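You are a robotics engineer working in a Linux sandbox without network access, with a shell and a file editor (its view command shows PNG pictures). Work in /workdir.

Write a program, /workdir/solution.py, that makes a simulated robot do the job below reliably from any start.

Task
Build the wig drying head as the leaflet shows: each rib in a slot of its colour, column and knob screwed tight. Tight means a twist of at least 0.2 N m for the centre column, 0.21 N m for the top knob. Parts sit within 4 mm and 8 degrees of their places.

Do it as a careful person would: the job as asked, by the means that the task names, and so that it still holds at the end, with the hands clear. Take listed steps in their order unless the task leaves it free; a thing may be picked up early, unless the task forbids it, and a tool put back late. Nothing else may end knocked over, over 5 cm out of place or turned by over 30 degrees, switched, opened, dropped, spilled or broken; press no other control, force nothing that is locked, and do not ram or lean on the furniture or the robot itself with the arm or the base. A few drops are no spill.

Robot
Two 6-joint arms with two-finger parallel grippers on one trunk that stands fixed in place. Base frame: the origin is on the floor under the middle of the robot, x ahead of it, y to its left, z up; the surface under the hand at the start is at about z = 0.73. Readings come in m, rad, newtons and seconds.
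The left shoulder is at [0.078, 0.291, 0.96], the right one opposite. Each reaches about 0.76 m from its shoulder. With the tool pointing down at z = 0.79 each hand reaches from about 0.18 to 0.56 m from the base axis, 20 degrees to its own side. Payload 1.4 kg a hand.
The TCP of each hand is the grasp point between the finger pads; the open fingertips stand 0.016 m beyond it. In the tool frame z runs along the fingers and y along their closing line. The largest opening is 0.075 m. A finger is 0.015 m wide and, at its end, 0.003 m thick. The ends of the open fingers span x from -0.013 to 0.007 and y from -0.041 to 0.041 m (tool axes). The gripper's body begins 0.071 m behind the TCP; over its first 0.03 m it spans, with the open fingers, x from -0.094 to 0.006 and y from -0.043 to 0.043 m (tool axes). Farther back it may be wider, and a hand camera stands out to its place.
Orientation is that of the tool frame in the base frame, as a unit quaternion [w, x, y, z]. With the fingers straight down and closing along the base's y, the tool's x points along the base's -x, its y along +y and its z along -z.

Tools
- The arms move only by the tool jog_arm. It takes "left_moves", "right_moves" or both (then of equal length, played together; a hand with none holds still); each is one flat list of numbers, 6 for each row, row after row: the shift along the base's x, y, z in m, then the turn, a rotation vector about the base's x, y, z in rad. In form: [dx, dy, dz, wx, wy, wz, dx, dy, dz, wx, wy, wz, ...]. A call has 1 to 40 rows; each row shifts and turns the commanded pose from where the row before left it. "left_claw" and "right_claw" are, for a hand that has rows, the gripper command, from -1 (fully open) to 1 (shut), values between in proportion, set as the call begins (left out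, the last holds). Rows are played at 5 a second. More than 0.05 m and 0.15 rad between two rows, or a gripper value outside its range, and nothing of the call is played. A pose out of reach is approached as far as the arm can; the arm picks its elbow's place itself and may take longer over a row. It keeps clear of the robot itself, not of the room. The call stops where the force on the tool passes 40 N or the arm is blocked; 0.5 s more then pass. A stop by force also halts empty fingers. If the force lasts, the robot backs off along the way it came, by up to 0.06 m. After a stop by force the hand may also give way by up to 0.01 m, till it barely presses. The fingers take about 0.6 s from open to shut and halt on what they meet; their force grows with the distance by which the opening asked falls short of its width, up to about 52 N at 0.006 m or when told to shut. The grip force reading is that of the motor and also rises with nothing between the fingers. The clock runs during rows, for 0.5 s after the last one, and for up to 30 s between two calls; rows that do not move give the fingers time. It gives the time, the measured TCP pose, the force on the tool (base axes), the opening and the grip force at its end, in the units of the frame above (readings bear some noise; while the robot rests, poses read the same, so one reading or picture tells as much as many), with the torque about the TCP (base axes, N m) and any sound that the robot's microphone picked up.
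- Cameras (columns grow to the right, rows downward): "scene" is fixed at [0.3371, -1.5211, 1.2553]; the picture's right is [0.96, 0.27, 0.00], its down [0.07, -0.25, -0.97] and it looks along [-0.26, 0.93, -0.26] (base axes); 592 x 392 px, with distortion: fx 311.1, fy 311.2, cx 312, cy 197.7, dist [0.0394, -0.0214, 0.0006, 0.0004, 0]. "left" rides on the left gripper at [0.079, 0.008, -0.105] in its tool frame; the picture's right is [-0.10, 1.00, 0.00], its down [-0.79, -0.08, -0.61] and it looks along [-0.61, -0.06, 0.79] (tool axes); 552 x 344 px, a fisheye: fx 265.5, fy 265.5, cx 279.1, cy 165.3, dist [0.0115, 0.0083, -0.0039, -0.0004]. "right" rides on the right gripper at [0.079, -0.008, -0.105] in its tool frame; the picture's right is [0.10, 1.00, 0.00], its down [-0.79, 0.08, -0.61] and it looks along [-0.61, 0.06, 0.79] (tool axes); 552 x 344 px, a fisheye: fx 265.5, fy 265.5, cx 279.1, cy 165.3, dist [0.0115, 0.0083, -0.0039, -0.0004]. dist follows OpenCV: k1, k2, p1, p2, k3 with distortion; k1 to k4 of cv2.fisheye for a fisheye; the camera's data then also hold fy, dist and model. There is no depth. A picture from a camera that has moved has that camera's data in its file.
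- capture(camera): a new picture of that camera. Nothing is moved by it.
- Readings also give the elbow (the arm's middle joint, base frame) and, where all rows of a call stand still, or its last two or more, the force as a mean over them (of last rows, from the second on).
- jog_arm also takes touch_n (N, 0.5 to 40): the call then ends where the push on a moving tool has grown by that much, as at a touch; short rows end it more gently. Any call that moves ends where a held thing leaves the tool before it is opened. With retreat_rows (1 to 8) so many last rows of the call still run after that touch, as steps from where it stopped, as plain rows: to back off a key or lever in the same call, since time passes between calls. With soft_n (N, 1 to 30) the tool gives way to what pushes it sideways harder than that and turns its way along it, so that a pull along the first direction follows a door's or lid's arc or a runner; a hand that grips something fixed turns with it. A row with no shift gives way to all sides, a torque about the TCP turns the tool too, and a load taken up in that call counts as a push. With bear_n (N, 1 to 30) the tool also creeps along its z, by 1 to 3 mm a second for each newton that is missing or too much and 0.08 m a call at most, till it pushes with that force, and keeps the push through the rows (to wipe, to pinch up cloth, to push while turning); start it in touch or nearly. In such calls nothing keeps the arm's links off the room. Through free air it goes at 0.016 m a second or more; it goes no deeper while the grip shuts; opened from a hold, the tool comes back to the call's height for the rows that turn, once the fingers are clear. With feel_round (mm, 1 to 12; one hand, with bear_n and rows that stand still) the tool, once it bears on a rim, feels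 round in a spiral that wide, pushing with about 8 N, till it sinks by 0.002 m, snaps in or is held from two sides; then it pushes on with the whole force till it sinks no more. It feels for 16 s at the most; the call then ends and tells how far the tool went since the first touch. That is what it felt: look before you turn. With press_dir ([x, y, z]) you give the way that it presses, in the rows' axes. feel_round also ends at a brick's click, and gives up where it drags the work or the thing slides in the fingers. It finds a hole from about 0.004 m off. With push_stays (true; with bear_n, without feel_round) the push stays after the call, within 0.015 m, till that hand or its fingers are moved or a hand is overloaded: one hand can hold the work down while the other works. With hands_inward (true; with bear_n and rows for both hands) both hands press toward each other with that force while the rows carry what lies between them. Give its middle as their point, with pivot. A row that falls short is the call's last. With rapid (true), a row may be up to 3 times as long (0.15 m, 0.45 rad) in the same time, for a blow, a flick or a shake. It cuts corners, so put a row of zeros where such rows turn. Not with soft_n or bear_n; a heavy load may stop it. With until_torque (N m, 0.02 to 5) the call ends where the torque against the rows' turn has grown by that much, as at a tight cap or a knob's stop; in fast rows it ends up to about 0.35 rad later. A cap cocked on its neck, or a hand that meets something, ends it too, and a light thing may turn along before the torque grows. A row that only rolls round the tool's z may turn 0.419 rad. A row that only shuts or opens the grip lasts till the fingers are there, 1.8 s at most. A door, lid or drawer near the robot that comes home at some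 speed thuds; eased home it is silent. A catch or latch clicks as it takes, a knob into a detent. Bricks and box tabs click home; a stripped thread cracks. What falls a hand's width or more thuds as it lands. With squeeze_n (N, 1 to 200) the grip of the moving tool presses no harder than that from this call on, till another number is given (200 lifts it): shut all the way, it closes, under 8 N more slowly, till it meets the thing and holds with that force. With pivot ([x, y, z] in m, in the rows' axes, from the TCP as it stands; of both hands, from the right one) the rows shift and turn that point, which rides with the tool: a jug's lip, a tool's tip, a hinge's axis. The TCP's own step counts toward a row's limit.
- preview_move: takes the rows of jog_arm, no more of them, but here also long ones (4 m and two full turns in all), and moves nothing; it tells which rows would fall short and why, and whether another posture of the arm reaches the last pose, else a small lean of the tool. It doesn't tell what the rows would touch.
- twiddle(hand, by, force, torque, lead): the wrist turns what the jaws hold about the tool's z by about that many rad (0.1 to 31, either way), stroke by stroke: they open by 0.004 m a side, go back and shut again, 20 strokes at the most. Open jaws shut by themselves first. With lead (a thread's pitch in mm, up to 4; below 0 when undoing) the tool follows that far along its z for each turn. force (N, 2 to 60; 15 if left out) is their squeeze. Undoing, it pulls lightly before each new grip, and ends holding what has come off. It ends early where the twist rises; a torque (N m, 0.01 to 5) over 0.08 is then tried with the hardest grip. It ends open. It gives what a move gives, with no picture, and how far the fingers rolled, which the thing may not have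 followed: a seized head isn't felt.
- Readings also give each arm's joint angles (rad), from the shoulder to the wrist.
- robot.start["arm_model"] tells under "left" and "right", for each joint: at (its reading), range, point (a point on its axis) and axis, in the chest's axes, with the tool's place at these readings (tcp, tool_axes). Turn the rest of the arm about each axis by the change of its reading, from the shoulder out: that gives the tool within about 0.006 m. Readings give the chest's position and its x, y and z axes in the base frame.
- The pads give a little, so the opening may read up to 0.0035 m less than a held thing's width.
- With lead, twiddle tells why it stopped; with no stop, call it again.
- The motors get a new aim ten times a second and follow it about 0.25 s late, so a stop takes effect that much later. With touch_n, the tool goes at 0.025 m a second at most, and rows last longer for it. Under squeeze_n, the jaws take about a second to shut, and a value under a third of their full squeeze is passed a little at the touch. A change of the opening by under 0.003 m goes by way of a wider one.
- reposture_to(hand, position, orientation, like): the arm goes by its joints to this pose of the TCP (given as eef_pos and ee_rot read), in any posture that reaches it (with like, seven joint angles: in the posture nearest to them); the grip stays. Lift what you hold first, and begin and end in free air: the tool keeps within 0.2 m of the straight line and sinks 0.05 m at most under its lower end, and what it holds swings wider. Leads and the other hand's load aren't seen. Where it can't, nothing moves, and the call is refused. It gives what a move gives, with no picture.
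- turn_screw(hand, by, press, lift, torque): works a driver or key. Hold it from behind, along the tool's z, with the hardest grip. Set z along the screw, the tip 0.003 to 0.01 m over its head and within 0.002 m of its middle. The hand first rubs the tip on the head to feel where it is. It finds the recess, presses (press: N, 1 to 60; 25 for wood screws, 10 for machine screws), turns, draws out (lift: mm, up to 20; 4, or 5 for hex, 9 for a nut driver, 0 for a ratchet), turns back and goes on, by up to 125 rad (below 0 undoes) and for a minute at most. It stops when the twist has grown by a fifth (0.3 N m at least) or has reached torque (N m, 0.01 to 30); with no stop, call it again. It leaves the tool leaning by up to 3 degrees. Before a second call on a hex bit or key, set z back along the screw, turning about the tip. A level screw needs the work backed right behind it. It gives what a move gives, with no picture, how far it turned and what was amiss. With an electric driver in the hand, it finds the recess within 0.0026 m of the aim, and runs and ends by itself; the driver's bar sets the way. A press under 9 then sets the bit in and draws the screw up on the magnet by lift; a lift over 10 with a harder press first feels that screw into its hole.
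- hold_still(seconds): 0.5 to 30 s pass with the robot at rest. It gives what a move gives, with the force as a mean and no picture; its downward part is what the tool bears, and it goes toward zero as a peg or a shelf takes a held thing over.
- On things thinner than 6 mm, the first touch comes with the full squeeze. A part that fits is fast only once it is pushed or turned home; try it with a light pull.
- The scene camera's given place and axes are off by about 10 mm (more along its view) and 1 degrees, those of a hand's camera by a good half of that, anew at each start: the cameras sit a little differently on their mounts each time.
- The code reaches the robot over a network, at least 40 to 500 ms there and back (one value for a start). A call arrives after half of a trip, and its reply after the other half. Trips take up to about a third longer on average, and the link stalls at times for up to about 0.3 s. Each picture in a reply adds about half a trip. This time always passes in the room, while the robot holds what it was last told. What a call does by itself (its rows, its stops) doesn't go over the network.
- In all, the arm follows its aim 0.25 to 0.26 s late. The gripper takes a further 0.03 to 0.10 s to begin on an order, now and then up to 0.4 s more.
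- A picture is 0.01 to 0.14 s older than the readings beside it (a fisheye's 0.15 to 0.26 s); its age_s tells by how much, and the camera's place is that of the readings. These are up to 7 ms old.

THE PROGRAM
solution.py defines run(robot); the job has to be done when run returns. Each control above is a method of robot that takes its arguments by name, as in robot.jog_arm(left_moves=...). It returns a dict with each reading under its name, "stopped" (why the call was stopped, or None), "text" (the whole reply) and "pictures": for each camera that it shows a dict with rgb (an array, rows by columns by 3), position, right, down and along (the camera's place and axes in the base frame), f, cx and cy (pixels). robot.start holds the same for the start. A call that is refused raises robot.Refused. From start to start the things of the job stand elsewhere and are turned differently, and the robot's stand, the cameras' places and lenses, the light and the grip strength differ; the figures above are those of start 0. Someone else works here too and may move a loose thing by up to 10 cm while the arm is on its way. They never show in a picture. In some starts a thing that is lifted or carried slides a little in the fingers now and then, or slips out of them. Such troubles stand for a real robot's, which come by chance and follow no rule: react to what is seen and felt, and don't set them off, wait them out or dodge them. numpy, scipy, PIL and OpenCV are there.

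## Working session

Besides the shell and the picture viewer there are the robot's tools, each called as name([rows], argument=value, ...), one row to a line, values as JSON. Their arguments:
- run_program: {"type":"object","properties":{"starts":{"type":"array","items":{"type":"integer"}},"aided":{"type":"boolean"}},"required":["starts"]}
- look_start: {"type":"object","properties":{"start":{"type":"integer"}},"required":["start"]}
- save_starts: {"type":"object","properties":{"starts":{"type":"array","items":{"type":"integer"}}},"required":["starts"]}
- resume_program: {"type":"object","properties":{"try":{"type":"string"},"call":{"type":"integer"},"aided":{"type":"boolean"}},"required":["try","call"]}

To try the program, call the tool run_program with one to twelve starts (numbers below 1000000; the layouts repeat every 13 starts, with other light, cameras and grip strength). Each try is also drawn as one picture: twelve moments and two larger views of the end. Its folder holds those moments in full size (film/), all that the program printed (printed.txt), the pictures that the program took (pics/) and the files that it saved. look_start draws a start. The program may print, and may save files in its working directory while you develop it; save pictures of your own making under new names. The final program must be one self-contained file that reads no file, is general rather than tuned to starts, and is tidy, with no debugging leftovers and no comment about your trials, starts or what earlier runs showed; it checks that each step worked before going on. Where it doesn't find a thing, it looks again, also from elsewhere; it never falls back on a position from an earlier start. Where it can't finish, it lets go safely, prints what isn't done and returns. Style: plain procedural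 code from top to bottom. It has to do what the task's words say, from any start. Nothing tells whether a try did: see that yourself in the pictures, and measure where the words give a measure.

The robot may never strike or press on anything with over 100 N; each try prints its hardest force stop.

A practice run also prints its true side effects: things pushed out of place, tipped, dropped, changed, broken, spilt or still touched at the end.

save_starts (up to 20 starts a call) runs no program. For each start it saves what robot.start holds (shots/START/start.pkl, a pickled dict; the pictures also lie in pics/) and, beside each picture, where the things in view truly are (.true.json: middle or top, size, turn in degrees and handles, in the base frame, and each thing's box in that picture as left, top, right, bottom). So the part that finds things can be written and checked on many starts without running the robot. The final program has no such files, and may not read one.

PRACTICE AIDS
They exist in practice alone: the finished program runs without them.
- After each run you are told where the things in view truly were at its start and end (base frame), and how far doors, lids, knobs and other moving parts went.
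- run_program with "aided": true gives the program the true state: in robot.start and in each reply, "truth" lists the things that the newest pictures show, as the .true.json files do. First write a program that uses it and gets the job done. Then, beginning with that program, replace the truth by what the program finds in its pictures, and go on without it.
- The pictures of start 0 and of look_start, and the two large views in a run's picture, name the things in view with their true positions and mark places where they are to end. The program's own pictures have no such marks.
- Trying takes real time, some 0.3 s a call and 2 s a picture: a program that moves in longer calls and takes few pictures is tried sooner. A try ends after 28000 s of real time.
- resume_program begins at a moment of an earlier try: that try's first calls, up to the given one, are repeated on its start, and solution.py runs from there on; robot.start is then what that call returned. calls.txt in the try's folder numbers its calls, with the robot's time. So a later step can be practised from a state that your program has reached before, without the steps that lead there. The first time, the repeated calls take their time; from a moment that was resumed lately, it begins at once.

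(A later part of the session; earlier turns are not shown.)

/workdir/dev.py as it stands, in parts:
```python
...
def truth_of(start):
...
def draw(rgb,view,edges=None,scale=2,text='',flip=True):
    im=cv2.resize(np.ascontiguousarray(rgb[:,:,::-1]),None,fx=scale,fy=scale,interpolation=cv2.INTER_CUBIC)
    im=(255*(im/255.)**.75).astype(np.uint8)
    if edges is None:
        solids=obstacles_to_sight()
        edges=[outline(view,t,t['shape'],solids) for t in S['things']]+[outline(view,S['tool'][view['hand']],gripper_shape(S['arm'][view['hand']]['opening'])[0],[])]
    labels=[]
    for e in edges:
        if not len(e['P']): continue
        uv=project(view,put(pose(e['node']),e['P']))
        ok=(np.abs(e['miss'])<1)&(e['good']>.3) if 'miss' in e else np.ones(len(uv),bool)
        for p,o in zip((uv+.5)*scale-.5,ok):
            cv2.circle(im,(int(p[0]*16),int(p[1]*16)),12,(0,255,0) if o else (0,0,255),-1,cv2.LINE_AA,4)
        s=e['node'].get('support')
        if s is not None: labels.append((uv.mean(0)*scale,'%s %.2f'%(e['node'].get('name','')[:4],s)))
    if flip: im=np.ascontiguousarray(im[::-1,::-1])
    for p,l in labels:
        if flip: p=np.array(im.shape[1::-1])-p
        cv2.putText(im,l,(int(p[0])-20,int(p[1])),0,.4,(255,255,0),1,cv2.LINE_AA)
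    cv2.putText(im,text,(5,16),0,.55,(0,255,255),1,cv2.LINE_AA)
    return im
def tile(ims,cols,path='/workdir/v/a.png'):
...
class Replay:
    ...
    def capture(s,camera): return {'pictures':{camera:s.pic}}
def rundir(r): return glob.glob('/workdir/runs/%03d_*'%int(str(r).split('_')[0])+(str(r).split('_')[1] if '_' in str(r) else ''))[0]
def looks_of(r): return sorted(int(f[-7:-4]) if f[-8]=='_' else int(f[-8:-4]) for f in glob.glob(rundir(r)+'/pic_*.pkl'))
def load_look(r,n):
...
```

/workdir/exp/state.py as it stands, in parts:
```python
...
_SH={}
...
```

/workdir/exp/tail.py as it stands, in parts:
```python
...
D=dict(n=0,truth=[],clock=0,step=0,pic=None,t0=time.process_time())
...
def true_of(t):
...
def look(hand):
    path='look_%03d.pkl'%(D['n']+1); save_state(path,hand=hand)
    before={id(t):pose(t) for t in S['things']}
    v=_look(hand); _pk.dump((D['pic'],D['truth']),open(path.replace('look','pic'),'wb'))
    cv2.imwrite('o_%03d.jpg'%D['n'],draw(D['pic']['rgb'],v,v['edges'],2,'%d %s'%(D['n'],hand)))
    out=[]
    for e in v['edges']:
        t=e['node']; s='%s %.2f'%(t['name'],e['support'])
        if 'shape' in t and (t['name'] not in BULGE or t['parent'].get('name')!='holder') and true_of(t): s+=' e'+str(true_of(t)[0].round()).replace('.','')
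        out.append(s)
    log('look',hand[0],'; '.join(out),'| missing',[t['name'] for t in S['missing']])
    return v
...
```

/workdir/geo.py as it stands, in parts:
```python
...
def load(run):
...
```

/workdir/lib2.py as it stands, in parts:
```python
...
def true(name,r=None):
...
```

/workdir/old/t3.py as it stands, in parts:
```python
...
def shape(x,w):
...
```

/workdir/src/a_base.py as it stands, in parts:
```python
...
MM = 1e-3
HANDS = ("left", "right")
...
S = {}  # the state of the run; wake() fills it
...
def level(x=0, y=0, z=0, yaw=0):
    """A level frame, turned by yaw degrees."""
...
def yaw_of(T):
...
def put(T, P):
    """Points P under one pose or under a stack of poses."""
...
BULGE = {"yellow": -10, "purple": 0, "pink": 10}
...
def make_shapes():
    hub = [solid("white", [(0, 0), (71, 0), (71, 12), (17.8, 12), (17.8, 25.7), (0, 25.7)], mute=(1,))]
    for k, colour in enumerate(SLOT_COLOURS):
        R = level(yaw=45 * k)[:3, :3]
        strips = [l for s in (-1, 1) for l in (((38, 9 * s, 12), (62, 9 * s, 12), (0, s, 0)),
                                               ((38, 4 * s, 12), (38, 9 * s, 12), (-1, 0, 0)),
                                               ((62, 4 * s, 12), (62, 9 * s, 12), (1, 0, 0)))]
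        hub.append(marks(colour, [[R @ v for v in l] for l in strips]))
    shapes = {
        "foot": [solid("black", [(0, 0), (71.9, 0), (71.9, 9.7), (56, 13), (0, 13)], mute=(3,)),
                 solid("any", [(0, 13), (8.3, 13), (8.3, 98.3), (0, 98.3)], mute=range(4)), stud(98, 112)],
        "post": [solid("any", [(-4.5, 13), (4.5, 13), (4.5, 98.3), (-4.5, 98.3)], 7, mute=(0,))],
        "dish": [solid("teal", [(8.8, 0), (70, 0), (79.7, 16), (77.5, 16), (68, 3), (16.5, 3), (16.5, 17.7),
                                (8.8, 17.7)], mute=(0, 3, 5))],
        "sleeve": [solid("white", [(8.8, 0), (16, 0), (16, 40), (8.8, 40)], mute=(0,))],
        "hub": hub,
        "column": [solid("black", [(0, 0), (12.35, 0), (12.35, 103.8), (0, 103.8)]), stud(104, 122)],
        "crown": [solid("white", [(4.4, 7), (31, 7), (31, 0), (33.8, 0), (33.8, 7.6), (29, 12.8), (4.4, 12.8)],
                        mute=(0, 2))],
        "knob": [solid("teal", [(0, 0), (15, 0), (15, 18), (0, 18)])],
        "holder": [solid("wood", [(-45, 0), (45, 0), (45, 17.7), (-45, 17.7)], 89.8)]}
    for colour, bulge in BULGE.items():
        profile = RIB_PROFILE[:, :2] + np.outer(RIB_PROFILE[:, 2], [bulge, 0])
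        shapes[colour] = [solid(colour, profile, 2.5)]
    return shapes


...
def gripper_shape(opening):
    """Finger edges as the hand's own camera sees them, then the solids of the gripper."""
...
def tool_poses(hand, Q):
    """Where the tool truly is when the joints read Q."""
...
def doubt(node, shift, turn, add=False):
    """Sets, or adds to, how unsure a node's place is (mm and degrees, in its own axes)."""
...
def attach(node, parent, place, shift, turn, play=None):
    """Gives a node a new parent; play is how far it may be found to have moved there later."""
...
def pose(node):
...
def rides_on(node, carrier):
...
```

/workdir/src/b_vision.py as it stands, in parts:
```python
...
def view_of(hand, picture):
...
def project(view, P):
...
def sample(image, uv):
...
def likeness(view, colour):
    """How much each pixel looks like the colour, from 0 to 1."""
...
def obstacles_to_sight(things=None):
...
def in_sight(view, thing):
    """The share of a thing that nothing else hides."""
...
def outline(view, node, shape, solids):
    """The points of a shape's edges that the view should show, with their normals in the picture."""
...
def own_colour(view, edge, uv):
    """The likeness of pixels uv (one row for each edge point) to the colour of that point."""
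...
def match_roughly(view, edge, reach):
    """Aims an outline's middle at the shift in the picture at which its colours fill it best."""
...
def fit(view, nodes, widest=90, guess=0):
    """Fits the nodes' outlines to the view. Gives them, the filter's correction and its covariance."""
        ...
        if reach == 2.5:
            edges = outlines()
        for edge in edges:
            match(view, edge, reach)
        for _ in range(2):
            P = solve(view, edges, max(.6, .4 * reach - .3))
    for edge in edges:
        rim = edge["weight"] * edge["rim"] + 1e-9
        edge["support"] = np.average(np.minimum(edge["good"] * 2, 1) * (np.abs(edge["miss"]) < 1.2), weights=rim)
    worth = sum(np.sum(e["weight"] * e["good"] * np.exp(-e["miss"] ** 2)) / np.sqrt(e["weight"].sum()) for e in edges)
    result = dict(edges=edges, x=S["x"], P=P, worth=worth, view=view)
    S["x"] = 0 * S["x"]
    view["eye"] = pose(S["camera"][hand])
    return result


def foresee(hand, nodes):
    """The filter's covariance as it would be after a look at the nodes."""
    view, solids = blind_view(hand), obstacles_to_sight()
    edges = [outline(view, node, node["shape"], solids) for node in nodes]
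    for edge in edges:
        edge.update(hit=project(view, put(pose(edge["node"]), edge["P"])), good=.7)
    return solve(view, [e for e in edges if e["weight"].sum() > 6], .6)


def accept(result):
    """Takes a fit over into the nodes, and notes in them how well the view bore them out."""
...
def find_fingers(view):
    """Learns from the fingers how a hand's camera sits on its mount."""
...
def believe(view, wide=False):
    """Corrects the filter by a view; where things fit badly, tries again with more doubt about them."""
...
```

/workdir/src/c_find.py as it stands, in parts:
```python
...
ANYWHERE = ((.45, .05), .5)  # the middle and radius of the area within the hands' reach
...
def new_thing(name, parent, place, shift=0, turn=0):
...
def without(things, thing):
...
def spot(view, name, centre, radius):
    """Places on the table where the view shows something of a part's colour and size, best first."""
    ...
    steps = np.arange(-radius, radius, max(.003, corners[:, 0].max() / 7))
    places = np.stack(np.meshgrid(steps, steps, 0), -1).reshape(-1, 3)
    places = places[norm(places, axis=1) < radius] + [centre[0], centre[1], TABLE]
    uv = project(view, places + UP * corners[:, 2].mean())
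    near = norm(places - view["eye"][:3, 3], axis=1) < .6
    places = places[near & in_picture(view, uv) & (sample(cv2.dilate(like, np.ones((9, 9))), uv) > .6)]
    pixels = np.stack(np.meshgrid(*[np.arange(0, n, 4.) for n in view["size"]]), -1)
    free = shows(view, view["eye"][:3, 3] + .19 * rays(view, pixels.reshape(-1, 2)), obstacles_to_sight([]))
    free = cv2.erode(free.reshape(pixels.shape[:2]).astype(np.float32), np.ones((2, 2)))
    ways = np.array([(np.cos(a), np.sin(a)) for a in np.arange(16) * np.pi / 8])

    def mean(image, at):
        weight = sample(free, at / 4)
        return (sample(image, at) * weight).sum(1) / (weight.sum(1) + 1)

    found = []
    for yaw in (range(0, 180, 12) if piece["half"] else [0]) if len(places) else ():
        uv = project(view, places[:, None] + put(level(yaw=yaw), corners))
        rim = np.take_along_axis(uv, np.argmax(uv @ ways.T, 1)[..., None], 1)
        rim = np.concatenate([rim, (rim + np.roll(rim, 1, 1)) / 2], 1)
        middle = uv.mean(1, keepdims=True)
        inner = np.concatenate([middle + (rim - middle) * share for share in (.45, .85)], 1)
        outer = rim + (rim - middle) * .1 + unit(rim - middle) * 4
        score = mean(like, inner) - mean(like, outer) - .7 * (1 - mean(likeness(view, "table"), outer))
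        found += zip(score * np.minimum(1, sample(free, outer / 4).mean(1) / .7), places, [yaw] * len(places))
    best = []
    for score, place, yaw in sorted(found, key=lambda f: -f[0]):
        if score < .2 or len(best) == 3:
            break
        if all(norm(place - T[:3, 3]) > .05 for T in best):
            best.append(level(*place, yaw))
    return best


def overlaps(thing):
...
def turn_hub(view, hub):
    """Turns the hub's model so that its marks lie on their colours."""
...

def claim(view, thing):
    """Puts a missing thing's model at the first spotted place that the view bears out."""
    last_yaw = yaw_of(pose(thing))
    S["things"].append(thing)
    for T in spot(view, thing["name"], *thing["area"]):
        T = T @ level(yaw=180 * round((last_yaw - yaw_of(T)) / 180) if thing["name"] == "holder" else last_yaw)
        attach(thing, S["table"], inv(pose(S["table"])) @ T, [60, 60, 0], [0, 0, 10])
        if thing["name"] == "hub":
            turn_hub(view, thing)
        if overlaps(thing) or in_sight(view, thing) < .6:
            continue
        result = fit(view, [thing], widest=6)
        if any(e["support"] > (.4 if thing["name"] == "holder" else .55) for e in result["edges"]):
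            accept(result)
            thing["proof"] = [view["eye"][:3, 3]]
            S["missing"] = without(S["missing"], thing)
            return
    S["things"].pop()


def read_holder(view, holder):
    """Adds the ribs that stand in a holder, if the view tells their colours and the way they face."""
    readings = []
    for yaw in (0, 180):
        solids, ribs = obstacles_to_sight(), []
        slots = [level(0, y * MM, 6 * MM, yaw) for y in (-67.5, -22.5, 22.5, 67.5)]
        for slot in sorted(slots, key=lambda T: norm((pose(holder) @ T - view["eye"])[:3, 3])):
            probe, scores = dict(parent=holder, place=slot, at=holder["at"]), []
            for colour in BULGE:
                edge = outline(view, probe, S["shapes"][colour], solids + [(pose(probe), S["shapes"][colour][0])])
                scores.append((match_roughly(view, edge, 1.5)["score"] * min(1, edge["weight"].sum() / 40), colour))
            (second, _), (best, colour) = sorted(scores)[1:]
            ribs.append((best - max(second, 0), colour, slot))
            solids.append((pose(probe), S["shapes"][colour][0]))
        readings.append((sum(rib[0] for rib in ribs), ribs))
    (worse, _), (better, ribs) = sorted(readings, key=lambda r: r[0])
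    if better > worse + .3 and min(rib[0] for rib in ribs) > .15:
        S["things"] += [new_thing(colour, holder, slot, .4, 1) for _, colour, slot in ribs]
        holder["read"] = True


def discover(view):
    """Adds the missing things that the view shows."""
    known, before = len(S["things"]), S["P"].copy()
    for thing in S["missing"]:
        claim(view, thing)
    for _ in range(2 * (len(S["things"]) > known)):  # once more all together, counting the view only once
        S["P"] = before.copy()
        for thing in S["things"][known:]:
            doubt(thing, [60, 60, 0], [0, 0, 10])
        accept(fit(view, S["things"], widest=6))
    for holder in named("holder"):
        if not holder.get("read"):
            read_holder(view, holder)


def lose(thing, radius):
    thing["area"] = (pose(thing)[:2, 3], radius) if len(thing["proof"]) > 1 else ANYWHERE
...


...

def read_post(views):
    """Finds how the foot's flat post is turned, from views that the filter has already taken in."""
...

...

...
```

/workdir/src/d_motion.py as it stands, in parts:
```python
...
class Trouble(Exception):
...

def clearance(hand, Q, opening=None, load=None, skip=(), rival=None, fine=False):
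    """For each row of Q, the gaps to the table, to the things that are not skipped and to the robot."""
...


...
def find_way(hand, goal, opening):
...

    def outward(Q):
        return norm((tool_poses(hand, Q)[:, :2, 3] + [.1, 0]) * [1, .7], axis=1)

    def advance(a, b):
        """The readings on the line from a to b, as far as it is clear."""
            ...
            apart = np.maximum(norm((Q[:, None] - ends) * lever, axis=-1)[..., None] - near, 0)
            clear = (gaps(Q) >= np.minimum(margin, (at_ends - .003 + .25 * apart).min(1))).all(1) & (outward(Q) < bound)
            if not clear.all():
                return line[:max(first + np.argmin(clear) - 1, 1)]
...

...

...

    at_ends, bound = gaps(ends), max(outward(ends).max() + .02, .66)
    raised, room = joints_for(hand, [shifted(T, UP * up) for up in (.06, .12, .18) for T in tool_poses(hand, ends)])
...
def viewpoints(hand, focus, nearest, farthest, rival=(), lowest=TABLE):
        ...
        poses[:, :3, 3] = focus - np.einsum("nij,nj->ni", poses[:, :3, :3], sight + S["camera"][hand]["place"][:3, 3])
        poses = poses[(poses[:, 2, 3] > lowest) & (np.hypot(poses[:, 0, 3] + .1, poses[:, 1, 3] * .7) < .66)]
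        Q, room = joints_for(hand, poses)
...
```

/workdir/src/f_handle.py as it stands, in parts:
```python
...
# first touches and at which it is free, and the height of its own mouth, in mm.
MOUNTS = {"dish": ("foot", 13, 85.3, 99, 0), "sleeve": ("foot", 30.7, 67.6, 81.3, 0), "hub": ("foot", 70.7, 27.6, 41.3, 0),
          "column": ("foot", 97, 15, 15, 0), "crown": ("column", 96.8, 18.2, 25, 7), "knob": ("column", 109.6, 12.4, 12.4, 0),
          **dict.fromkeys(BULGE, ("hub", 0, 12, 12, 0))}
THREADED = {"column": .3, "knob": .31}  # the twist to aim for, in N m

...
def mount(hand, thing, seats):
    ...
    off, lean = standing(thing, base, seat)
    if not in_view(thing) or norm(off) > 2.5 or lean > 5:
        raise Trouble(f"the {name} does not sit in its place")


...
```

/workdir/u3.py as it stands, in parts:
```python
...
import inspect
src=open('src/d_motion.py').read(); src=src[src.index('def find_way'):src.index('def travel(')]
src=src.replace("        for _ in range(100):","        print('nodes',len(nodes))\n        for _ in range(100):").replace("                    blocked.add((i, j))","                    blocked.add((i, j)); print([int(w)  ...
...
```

View /workdir/v/a.png

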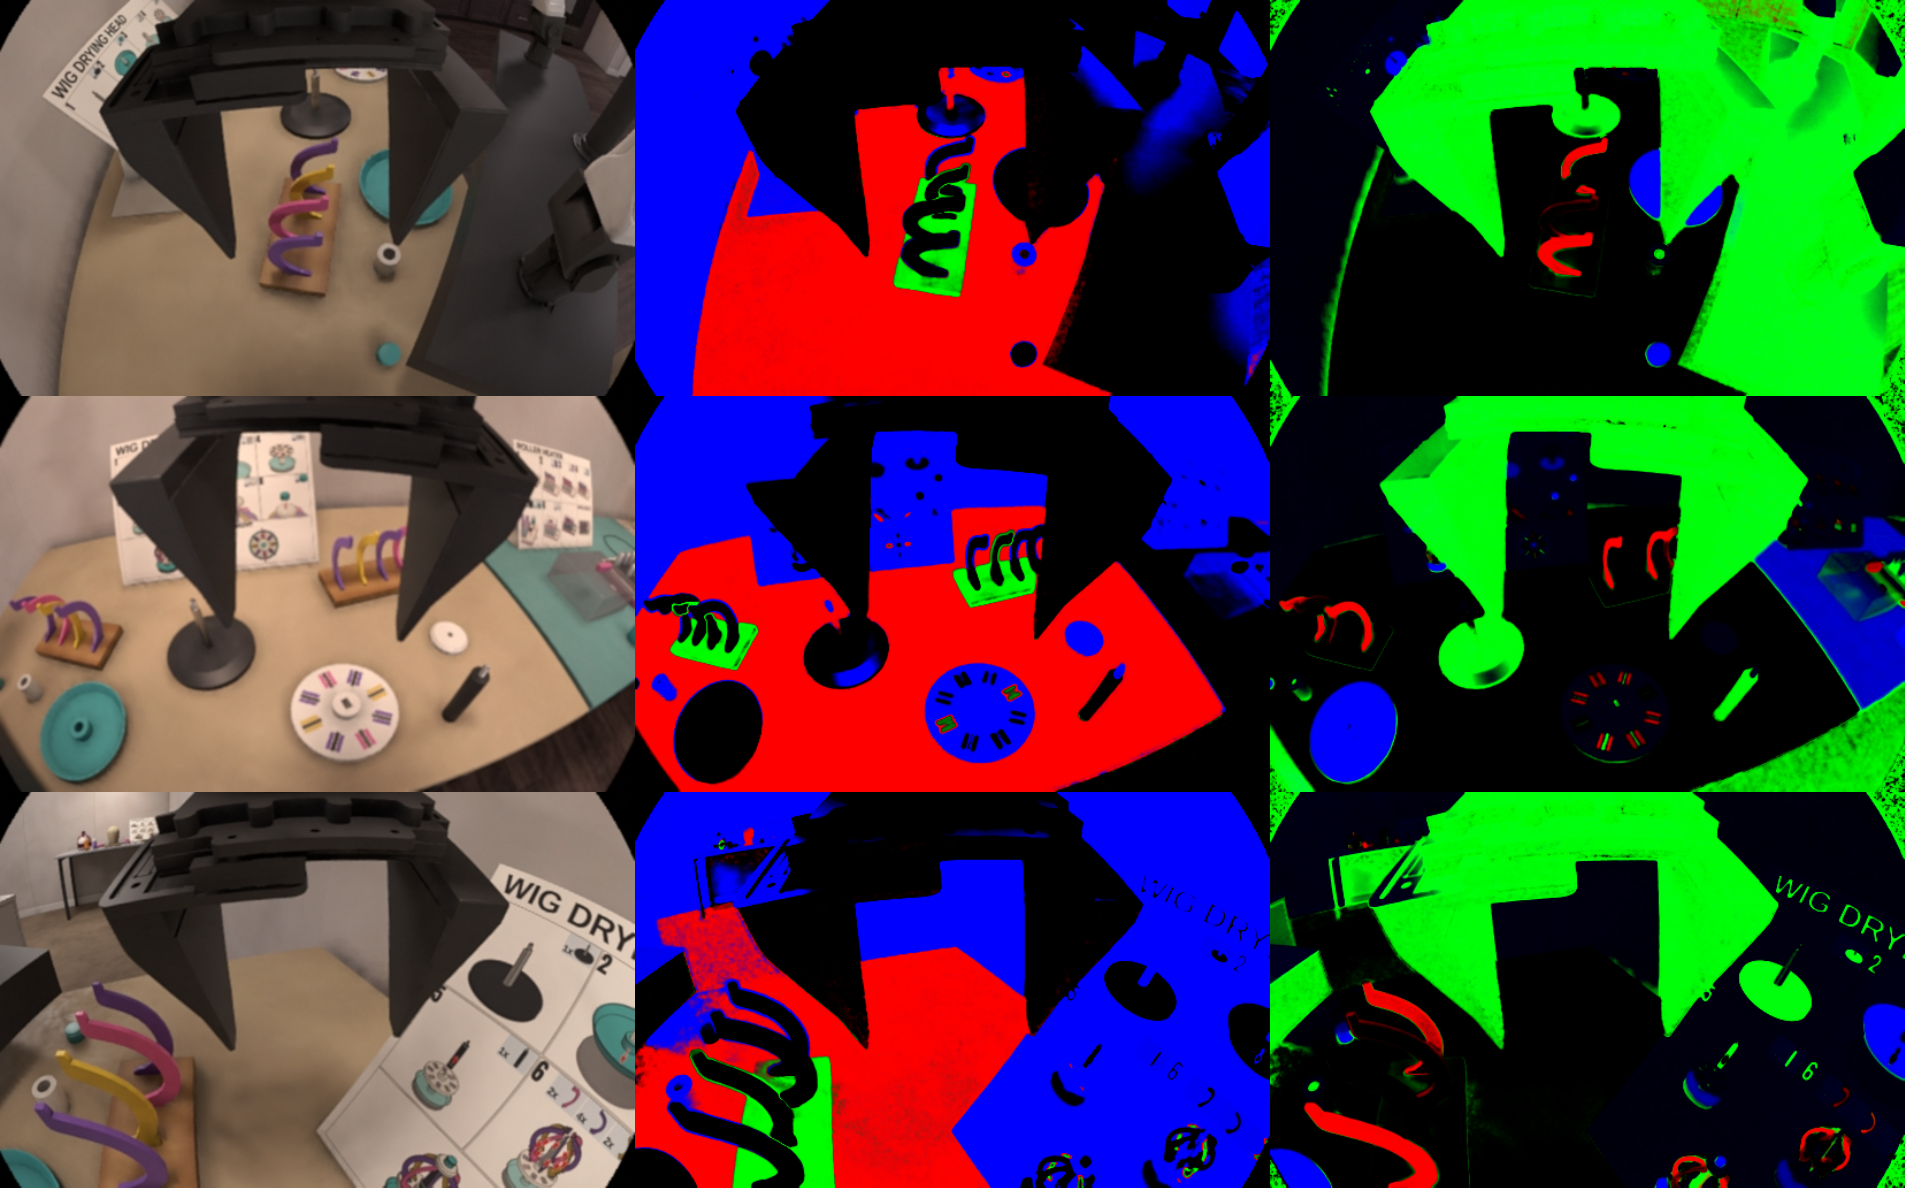

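```bash
cd /workdir; python3 - <<'E'
import json,glob
for k in range(13):
    s=set()
    for f in glob.glob(f'shots/{k}/pics/*.true.json'):
        for t in json.load(open(f))['things']:
            if not any(w in t['name'] for w in ('rib','foot','dish','sleeve','hub','column','crown','knob')): s.add(str((t['name'],t['centre'],t['size'],t['yaw'],t['tilt'],t['foot_top_z'])))
    print(k,s)
import pickle
s=set()
for f in glob.glob('runs/013_start0/pic_*.pkl'):
    for t in pickle.load(open(f,'rb'))[1]:
        if not any(w in t['name'] for w in ('rib','foot','dish','sleeve','hub','column','crown','knob')): s.add(str((t['name'],t['centre'],t['size'],t['yaw'],t['tilt'],t['foot_top_z'])))
print(s)
E
```

```text
0 set()
1 set()
2 set()
3 set()
4 set()
5 set()
6 set()
7 set()
8 set()
9 set()
10 set()
11 set()
12 set()
{"('leaflet', [0.716, 0.235, 0.863], [0.42, 0.193, 0.265], -55.0, 0, [0.73, 0.995])"}
```

```bash
cd /workdir; python3 - <<'E'
exec(open('dev.py').read())
ims=[]
for k in range(1,13):
    s=pickle.load(open(f'shots/{k}/start.pkl','rb')); ims.append(cv2.resize(np.ascontiguousarray(s['pictures']['scene']['rgb'][150:290,350:560,::-1]),None,fx=2.2,fy=2.2))
tile(ims,4)
E
```

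```text
(no output)
```

View /workdir/v/a.png

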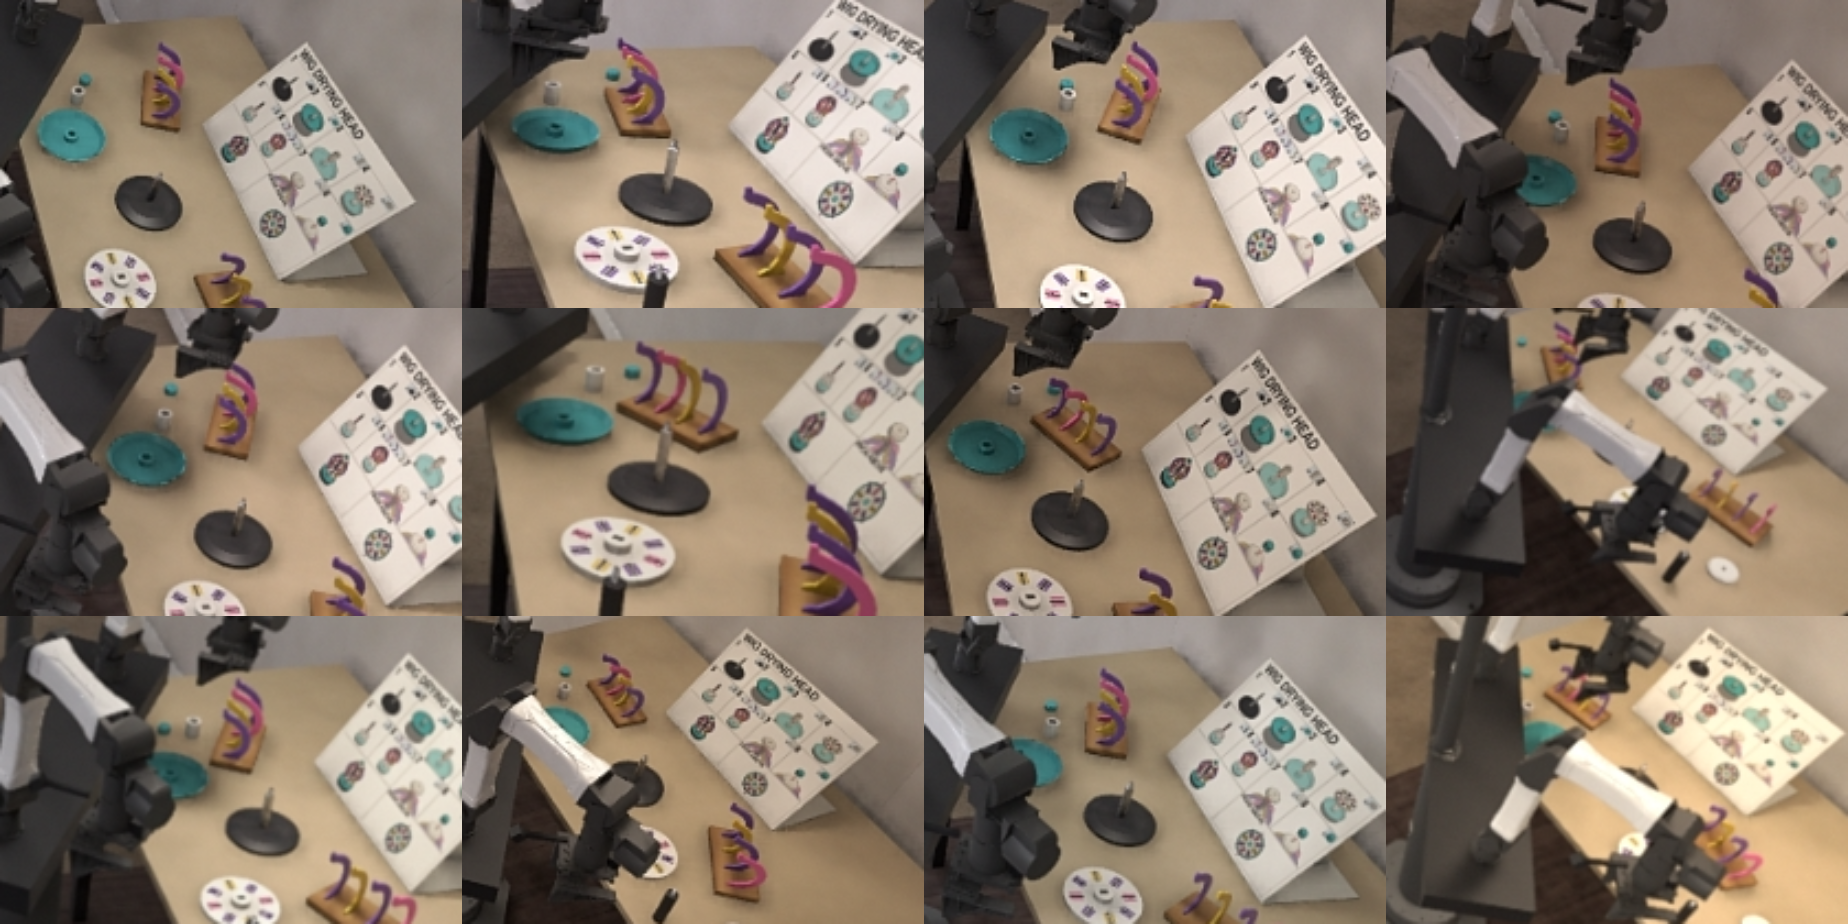

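```bash
cd /workdir; python3 - <<'E'
s=open('src/c_find.py').read()
s=s.replace('''    free = cv2.erode(free.reshape(pixels.shape[:2]).astype(np.float32), np.ones((2, 2)))
''','''    free = cv2.erode(free.reshape(pixels.shape[:2]).astype(np.float32), np.ones((2, 2)))
    if name == "holder":
        free *= 1 - cv2.dilate(np.max([likeness(view, colour) for colour in BULGE], 0), np.ones((5, 5)))[::4, ::4]
''')
s=s.replace("score = mean(like, inner) - mean(like, outer) - .7 * (1 - mean(likeness(view, \"table\"), outer))",
            "score = mean(like, inner) - 1.6 * mean(like, outer) - .6 * (1 - mean(likeness(view, \"table\"), outer))")
s=s.replace("if score < .2 or len(best) == 3:","if score < .1 or len(best) == 3:")
s=s.replace("np.minimum(1, sample(free, outer / 4).mean(1) / .7)","np.minimum(1, sample(free, outer / 4).mean(1) / .6)")
old=s[s.index("def claim("):s.index("def discover(")]
new='''def claim(view, thing):
    """Puts a missing thing's model at the spotted place that the view bears out best, if any."""
    last_yaw, trials = yaw_of(pose(thing)), []
    S["things"].append(thing)
    for T in spot(view, thing["name"], *thing["area"]):
        T = T @ level(yaw=180 * round((last_yaw - yaw_of(T)) / 180) if thing["name"] == "holder" else last_yaw)
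        attach(thing, S["table"], inv(pose(S["table"])) @ T, [60, 60, 0], [0, 0, 10])
        if thing["name"] == "hub":
            turn_hub(view, thing)
        if not overlaps(thing) and in_sight(view, thing) > .6:
            result = fit(view, [thing], widest=15)
            trials += [(edge["support"] - edge["leak"], thing["place"], result) for edge in result["edges"]]
    worth, thing["place"], result = max(trials, key=lambda trial: trial[0], default=(0, thing["place"], None))
    if worth > .45:
        accept(result)
        thing["proof"] = [view["eye"][:3, 3]]
        S["missing"] = without(S["missing"], thing)
    else:
        S["things"].pop()


def read_holder(view, holder):
    """Adds the ribs that stand in a holder, if the view tells their colours and the way they face."""
    readings = []
    for yaw in (0, 180):
        solids, ribs = obstacles_to_sight(), []
        slots = [level(0, y * MM, 6 * MM, yaw) for y in (-67.5, -22.5, 22.5, 67.5)]
        for slot in sorted(slots, key=lambda T: norm((pose(holder) @ T - view["eye"])[:3, 3])):
            probe, scores = dict(parent=holder, place=slot, at=holder["at"]), []
            for colour in BULGE:
                edge = outline(view, probe, S["shapes"][colour], solids + [(pose(probe), S["shapes"][colour][0])])
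                scores.append((match_roughly(view, edge, 1.5)["score"] * min(1, edge["weight"].sum() / 40), colour))
            (second, _), (best, colour) = sorted(scores)[1:]
            ribs.append((best - max(second, 0), colour, slot))
            solids.append((pose(probe), S["shapes"][colour][0]))
        readings.append((sum(rib[0] for rib in ribs), ribs))
    (worse, _), (better, ribs) = sorted(readings, key=lambda r: r[0])
    if better > worse + .3 and min(rib[0] for rib in ribs) > .15:
        S["things"] += [new_thing(colour, holder, slot, .4, 1) for _, colour, slot in ribs]
        holder["read"] = True


'''
s=s.replace(old,new)
s=s.replace('''        if not holder.get("read"):
            read_holder''','''        if not holder.get("read") and (holder["support"] or 0) > .45:
            read_holder''')
old=s[s.index("def lose("):s.index("def read_post(")]
new='''def lose(thing):
    """Takes a thing off the table's model, to be looked for: near its place, if that was known for sure."""
    sure = len(thing["proof"]) > 1
    thing["area"] = (pose(thing)[:2, 3], .14) if sure else ANYWHERE
    S["things"] = [t for t in S["things"] if t is not thing and (sure or not rides_on(t, thing))]
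    S["missing"].append(thing)
    thing["read"] = sure and thing.get("read")


def look(hand):
    """Takes a picture, corrects the filter by it and keeps count of the things on the table."""
    view = view_of(hand, S["robot"].capture(camera=hand)["pictures"][hand])
    if S["tool"][hand].get("support") is None:
        find_fingers(view)
    standing = [t for t in S["things"] if t["parent"] is S["table"]]
    for thing in standing:
        doubt(thing, [.15, .15, 0], [0, 0, .1], add=True)
    view["edges"] = believe(view)
    eye = view["eye"][:3, 3]
    for thing in standing:
        family = [e for e in view["edges"] if rides_on(e["node"], thing)]
        if not family or norm(pose(thing)[:3, 3] - eye) > .55:
            continue
        new = len(thing["proof"]) < 2
        worth = np.average([e["support"] - new * e["leak"] for e in family], weights=[e["weight"].sum() for e in family])
        clear = in_sight(view, thing) > .6
        if worth > .5 and new and clear and norm(eye - thing["proof"][0]) > .06:
            thing["proof"].append(eye)
        elif worth < (.45 if new else .25) and clear:
            lose(thing)
    discover(view)
    return view


'''
s=s.replace(old,new)
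open('src/c_find.py','w').write(s)

s=open('src/b_vision.py').read()
s=s.replace('''        edge["support"] = np.average(np.minimum(edge["good"] * 2, 1) * (np.abs(edge["miss"]) < 1.2), weights=rim)
''','''        edge["support"] = np.average(np.minimum(edge["good"] * 2, 1) * (np.abs(edge["miss"]) < 1.2), weights=rim)
        beyond = project(view, put(pose(edge["node"]), edge["P"])) + 5 * edge["normal"]
        edge["leak"] = np.average(own_colour(view, edge, beyond) * (edge["colour"] != "any"), weights=rim)
''')
open('src/b_vision.py','w').write(s)

s=open('src/d_motion.py').read()
s=s.replace('''    def outward(Q):
        return norm((tool_poses(hand, Q)[:, :2, 3] + [.1, 0]) * [1, .7], axis=1)

''','')
s=s.replace("(at_ends - .003 + .25 * apart).min(1))).all(1) & (outward(Q) < bound)","(at_ends - .003 + .25 * apart).min(1))).all(1)\n            clear &= outward(tool_poses(hand, Q)) < bound")
s=s.replace("max(outward(ends).max() + .02, .66)","max(outward(tool_poses(hand, ends)).max() + .02, 1)")
s=s.replace("(np.hypot(poses[:, 0, 3] + .1, poses[:, 1, 3] * .7) < .66)","(outward(poses) < 1)")
s=s.replace('''def clearance(hand''','''def outward(poses):
    """How far out over the table hands at these poses reach; up to 1, they stay out of its unseen back part."""
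    P = put(poses, [(0, 0, 0), (-.094, 0, -.072), (-.04, 0, -.2), (.1, 0, -.11)])
    return np.hypot(P[..., 0] + .1 - .5 * (P[..., 2] - .82).clip(0, .2), P[..., 1] * .7).max(1) / .66


def clearance(hand''')
s=s.replace("+ .02, 1)","+ .03, 1)")
open('src/d_motion.py','w').write(s)

s=open('src/a_base.py').read()
s=s.replace("[(0, 0), (71.9, 0), (71.9, 9.7), (56, 13), (0, 13)]","[(0, 0), (71.9, 0), (71.9, 9.7), (50, 15.8), (0, 15.8)]")
s=s.replace("(0, 13), (8.3, 13)","(0, 16), (8.3, 16)").replace("(-4.5, 13), (4.5, 13)","(-4.5, 16), (4.5, 16)")
open('src/a_base.py','w').write(s)

s=open('src/f_handle.py').read()
old=s[s.index("MOUNTS = "):s.index("THREADED =")]
new='''MOUNTS = {"dish": ("foot", 15.8, 82.5, 96, 0), "sleeve": ("foot", 33.5, 64.8, 78.5, 0),
          "hub": ("foot", 73.5, 24.8, 38.5, 0), "column": ("foot", 99.2, 12.8, 12.8, 0),
          "crown": ("column", 96.8, 18.2, 25, 7), "knob": ("column", 109.6, 12.4, 12.4, 0),
          **dict.fromkeys(BULGE, ("hub", 0, 12, 12, 0))}
'''
s=s.replace(old,new).replace("norm(off) > 2.5","norm(off) > 3.5")
open('src/f_handle.py','w').write(s)
s=open('exp/tail.py').read()
s=s.replace("draw(D['pic']['rgb'],v,v['edges'],2,","draw(D['pic']['rgb'],v,v['edges'] if len(S['things'])==len(before) and all(id(t) in before for t in S['things']) else None,2,")
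s=s.replace("if 'shape' in t and (t['name'] not in BULGE or t['parent'].get('name')!='holder') and true_of(t):","if t['name'] in BULGE and t['parent'].get('name')=='holder': s='%s%d'%(t['name'][:2],e['support']*10)\n        elif 'shape' in t and true_of(t) and norm(true_of(t)[0])<300:")
s=s.replace("s='%s %.2f'%(t['name'],e['support'])","s='%s %d'%(t['name'][:4],e['support']*100)")
s=s.replace("'| missing',[t['name'] for t in S['missing']])","*(['| missing']+[t['name'] for t in S['missing']] if S['missing'] else []))")
open('exp/tail.py','w').write(s)
E
cat > u7.py <<'E'
"""replay a run's looks in sequence with the current code (readings taken from the saved states)"""
exec(open('dev.py').read())
r=sys.argv[1]; N=int(sys.argv[2]); k=int(rundir(r).split('start')[1]); TR=truth_of(k%13)
seq=[]
for n in looks_of(r)[:N]:
    hand,pic,tr=load_look(r,n); seq.append((n,hand,pic,{h:(S['arm'][h]['q'],S['arm'][h]['opening']) for h in HANDS}))
load_look(r,looks_of(r)[0])
for t in S['nodes']:
    if 'shape' in t: t['shape']=S['shapes'][t['name']]
ims=[]
for n,hand,pic,q in seq:
    for h in HANDS:
        if np.abs(q[h][0]-S['arm'][h]['q']).max()>.002: doubt(S['tool'][h],1.5,.25,add=True)
        S['arm'][h].update(q=q[h][0],opening=q[h][1])
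    S['robot']=Replay(pic); t0=time.time(); v=look(hand); out=[]
    for t in S['things']:
        if t['parent'] is S['table']:
            d=min([norm(pose(t)[:2,3]-U[:2,3]) for m,U in TR if m==t['name']] or [0]) if t['name']!='holder' else norm(pose(t)[:2,3]-np.mean([U[:2,3] for m,U in TR if m in BULGE and (U[1,3]>.1)==(pose(t)[1,3]>.1)],0))
            out.append('%s%s %s d%d'%(t['name'][:4],'*'*len(t['proof'])+'R'*bool(t.get('read')),'%d'%(t['support']*100) if t['support'] else '-',d*1e3))
    print(n,hand[0],'%.1fs'%(time.time()-t0),'; '.join(out)); ims.append(draw(pic['rgb'],v,None,1.15,str(n)))
tile(ims[:9],3)
E
python3 u7.py 13 9
```

```text
3 l 3.7s foot* 95 d5; hold*R 49 d7Traceback (most recent call last):
  File "/workdir/u7.py", line 20, in <module>
    print(n,hand[0],'%.1fs'%(time.time()-t0),'; '.join(out)); ims.append(draw(pic['rgb'],v,None,1.15,str(n)))
                                                                         ~~~~^^^^^^^^^^^^^^^^^^^^^^^^^^^^^^^
  File "<string>", line 26, in draw
  File "/workdir/src/b_vision.py", line 150, in outline
    keep[keep] = shows(view, outside[keep], solids)
                 ~~~~~^^^^^^^^^^^^^^^^^^^^^^^^^^^^^
  File "/workdir/src/b_vision.py", line 92, in shows
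    middles = np.array([put(T, piece["middle"]) for T, piece in solids]) - eye
              ~~~~~~~~~~~~~~~~~~~~~~~~~~~~~~~~~~~~~~~~~~~~~~~~~~~~~~~~~~~^~~~~
ValueError: operands could not be broadcast together with shapes (0,) (3,) 
```

```bash
cd /workdir; python3 - <<'E'
s=open('src/b_vision.py').read()
s=s.replace('''        beyond = project(view, put(pose(edge["node"]), edge["P"])) + 5 * edge["normal"]
        edge["leak"] = np.average(own_colour(view, edge, beyond) * (edge["colour"] != "any"), weights=rim)
''','')
s=s.replace('''def foresee(''','''def leak(view, edge):
    """How much of a thing's colour shows just outside its fitted outline, where there should be none."""
    heights = edge["hit"] @ edge["normal"].T
    outermost = edge["rim"] & (np.diag(heights) > heights.max(0) - 3)
    return own_colour(view, edge, edge["hit"] + 5 * edge["normal"])[outermost].sum() / max(outermost.sum(), 1)


def foresee(''')
open('src/b_vision.py','w').write(s)
s=open('src/c_find.py').read()
s=s.replace('edge["leak"]','leak(view, edge)')
s=s.replace('''        worth = np.average([e["support"] - new * e["leak"] for e in family], weights=[e["weight"].sum() for e in family])
''','''        worth = np.average([e["support"] for e in family], weights=[e["weight"].sum() for e in family])
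        worth -= new * leak(view, family[0])
''')
open('src/c_find.py','w').write(s)
s=open('dev.py').read()
s=s.replace("gripper_shape(S['arm'][view['hand']]['opening'])[0],[])]","gripper_shape(S['arm'][view['hand']]['opening'])[0],solids[:1])]")
open('dev.py','w').write(s)
E
python3 u7.py 13 9
```

```text
3 l 2.9s foot* 96 d6; dish* 79 d7; hold* 47 d10; slee* 70 d506
6 l 2.5s foot* 87 d4; dish* 100 d6; slee* - d508; knob* 86 d4
9 r 3.0s foot* 49 d6; dish** 68 d9; knob* - d4; colu* 58 d31; slee* 60 d10
12 r 1.9s foot** 96 d8; dish** - d8; knob* - d7; colu** 68 d9; slee* - d8; hub* 85 d8; hold* 80 d10; crow* 81 d8
15 l 0.6s foot** 73 d7; dish** 63 d7; knob* - d5; colu** 90 d8; slee* - d7; hub* 81 d7; hold* 99 d11; crow* 80 d9
18 l 0.4s foot** 91 d6; dish** - d6; knob* - d3; colu** - d7; slee* - d6; hub* 93 d6; hold* 63 d10; crow* 75 d8
21 l 0.2s foot** - d6; dish** - d6; knob* - d3; colu** - d7; slee* - d6; hub* - d6; hold* - d10; crow* - d8
24 l 0.2s foot** - d5; dish** - d6; knob** 95 d3; colu** - d7; slee* - d5; hub* - d6; hold* - d9; crow* - d7
27 r 0.5s foot** 93 d2; dish** - d4; knob** - d2; colu** - d3; slee* - d3; hub* - d2; hold**R 81 d4; crow* 99 d3
```

View /workdir/v/a.png

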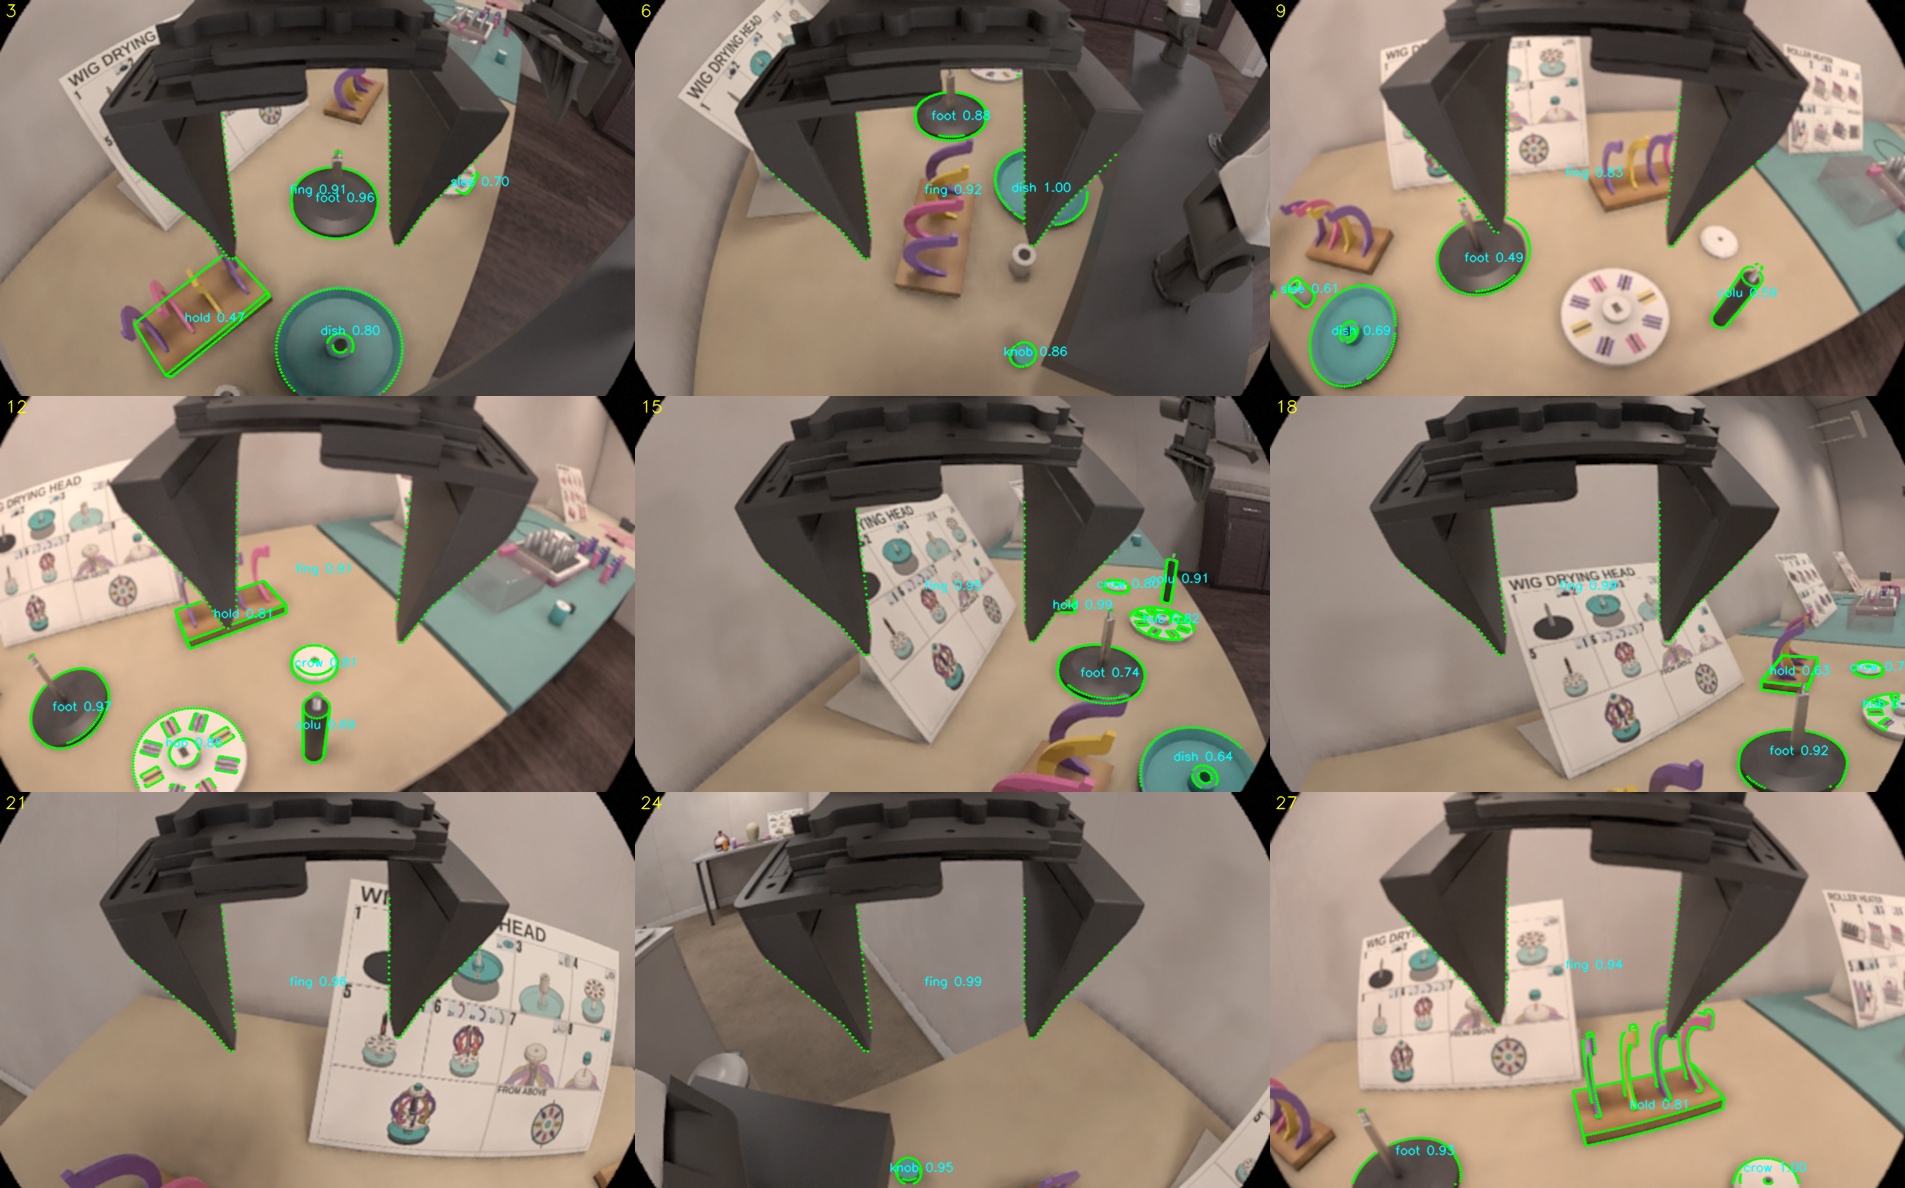

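```bash
cd /workdir; cat > u8.py <<'E'
exec(open('dev.py').read())
hand,pic,tr=load_look(13,3)
for t in S['nodes']:
    if 'shape' in t: t['shape']=S['shapes'][t['name']]
ims=[]
_fit=fit
def fit(view,nodes,**k):
    r=_fit(view,nodes,**k)
    if nodes[0].get('name')=='holder':
        ims.append(draw(pic['rgb'],view,None,3.5,'')[720:1190,300:900])
        S['x']=r['x']; view['eye']=pose(S['camera'][hand]); print(pose(nodes[0])[:3,3]*1e3,yaw_of(pose(nodes[0])),[(e['support'],leak(view,e)) for e in r['edges']])
        ims.append(draw(pic['rgb'],view,r['edges'],3.5,'')[720:1190,300:900]); S['x']=0*S['x']; view['eye']=pose(S['camera'][hand])
    return r
v=look(hand)
tile(ims[:6],2)
E
python3 u8.py
```

```text
[356.94 324.16 729.99] 24.048669363286375 [(np.float64(0.47618123693474723), np.float64(0.0030843390131416702))]
[342.73 346.33 730.03] 21.63395821722573 [(np.float64(0.4583193585766967), np.float64(0.054821497862866435))]
[306.03 399.27 730.  ] 84.7570921472023 [(np.float64(0.0584541097535286), np.float64(0.17135543150251492))]
```

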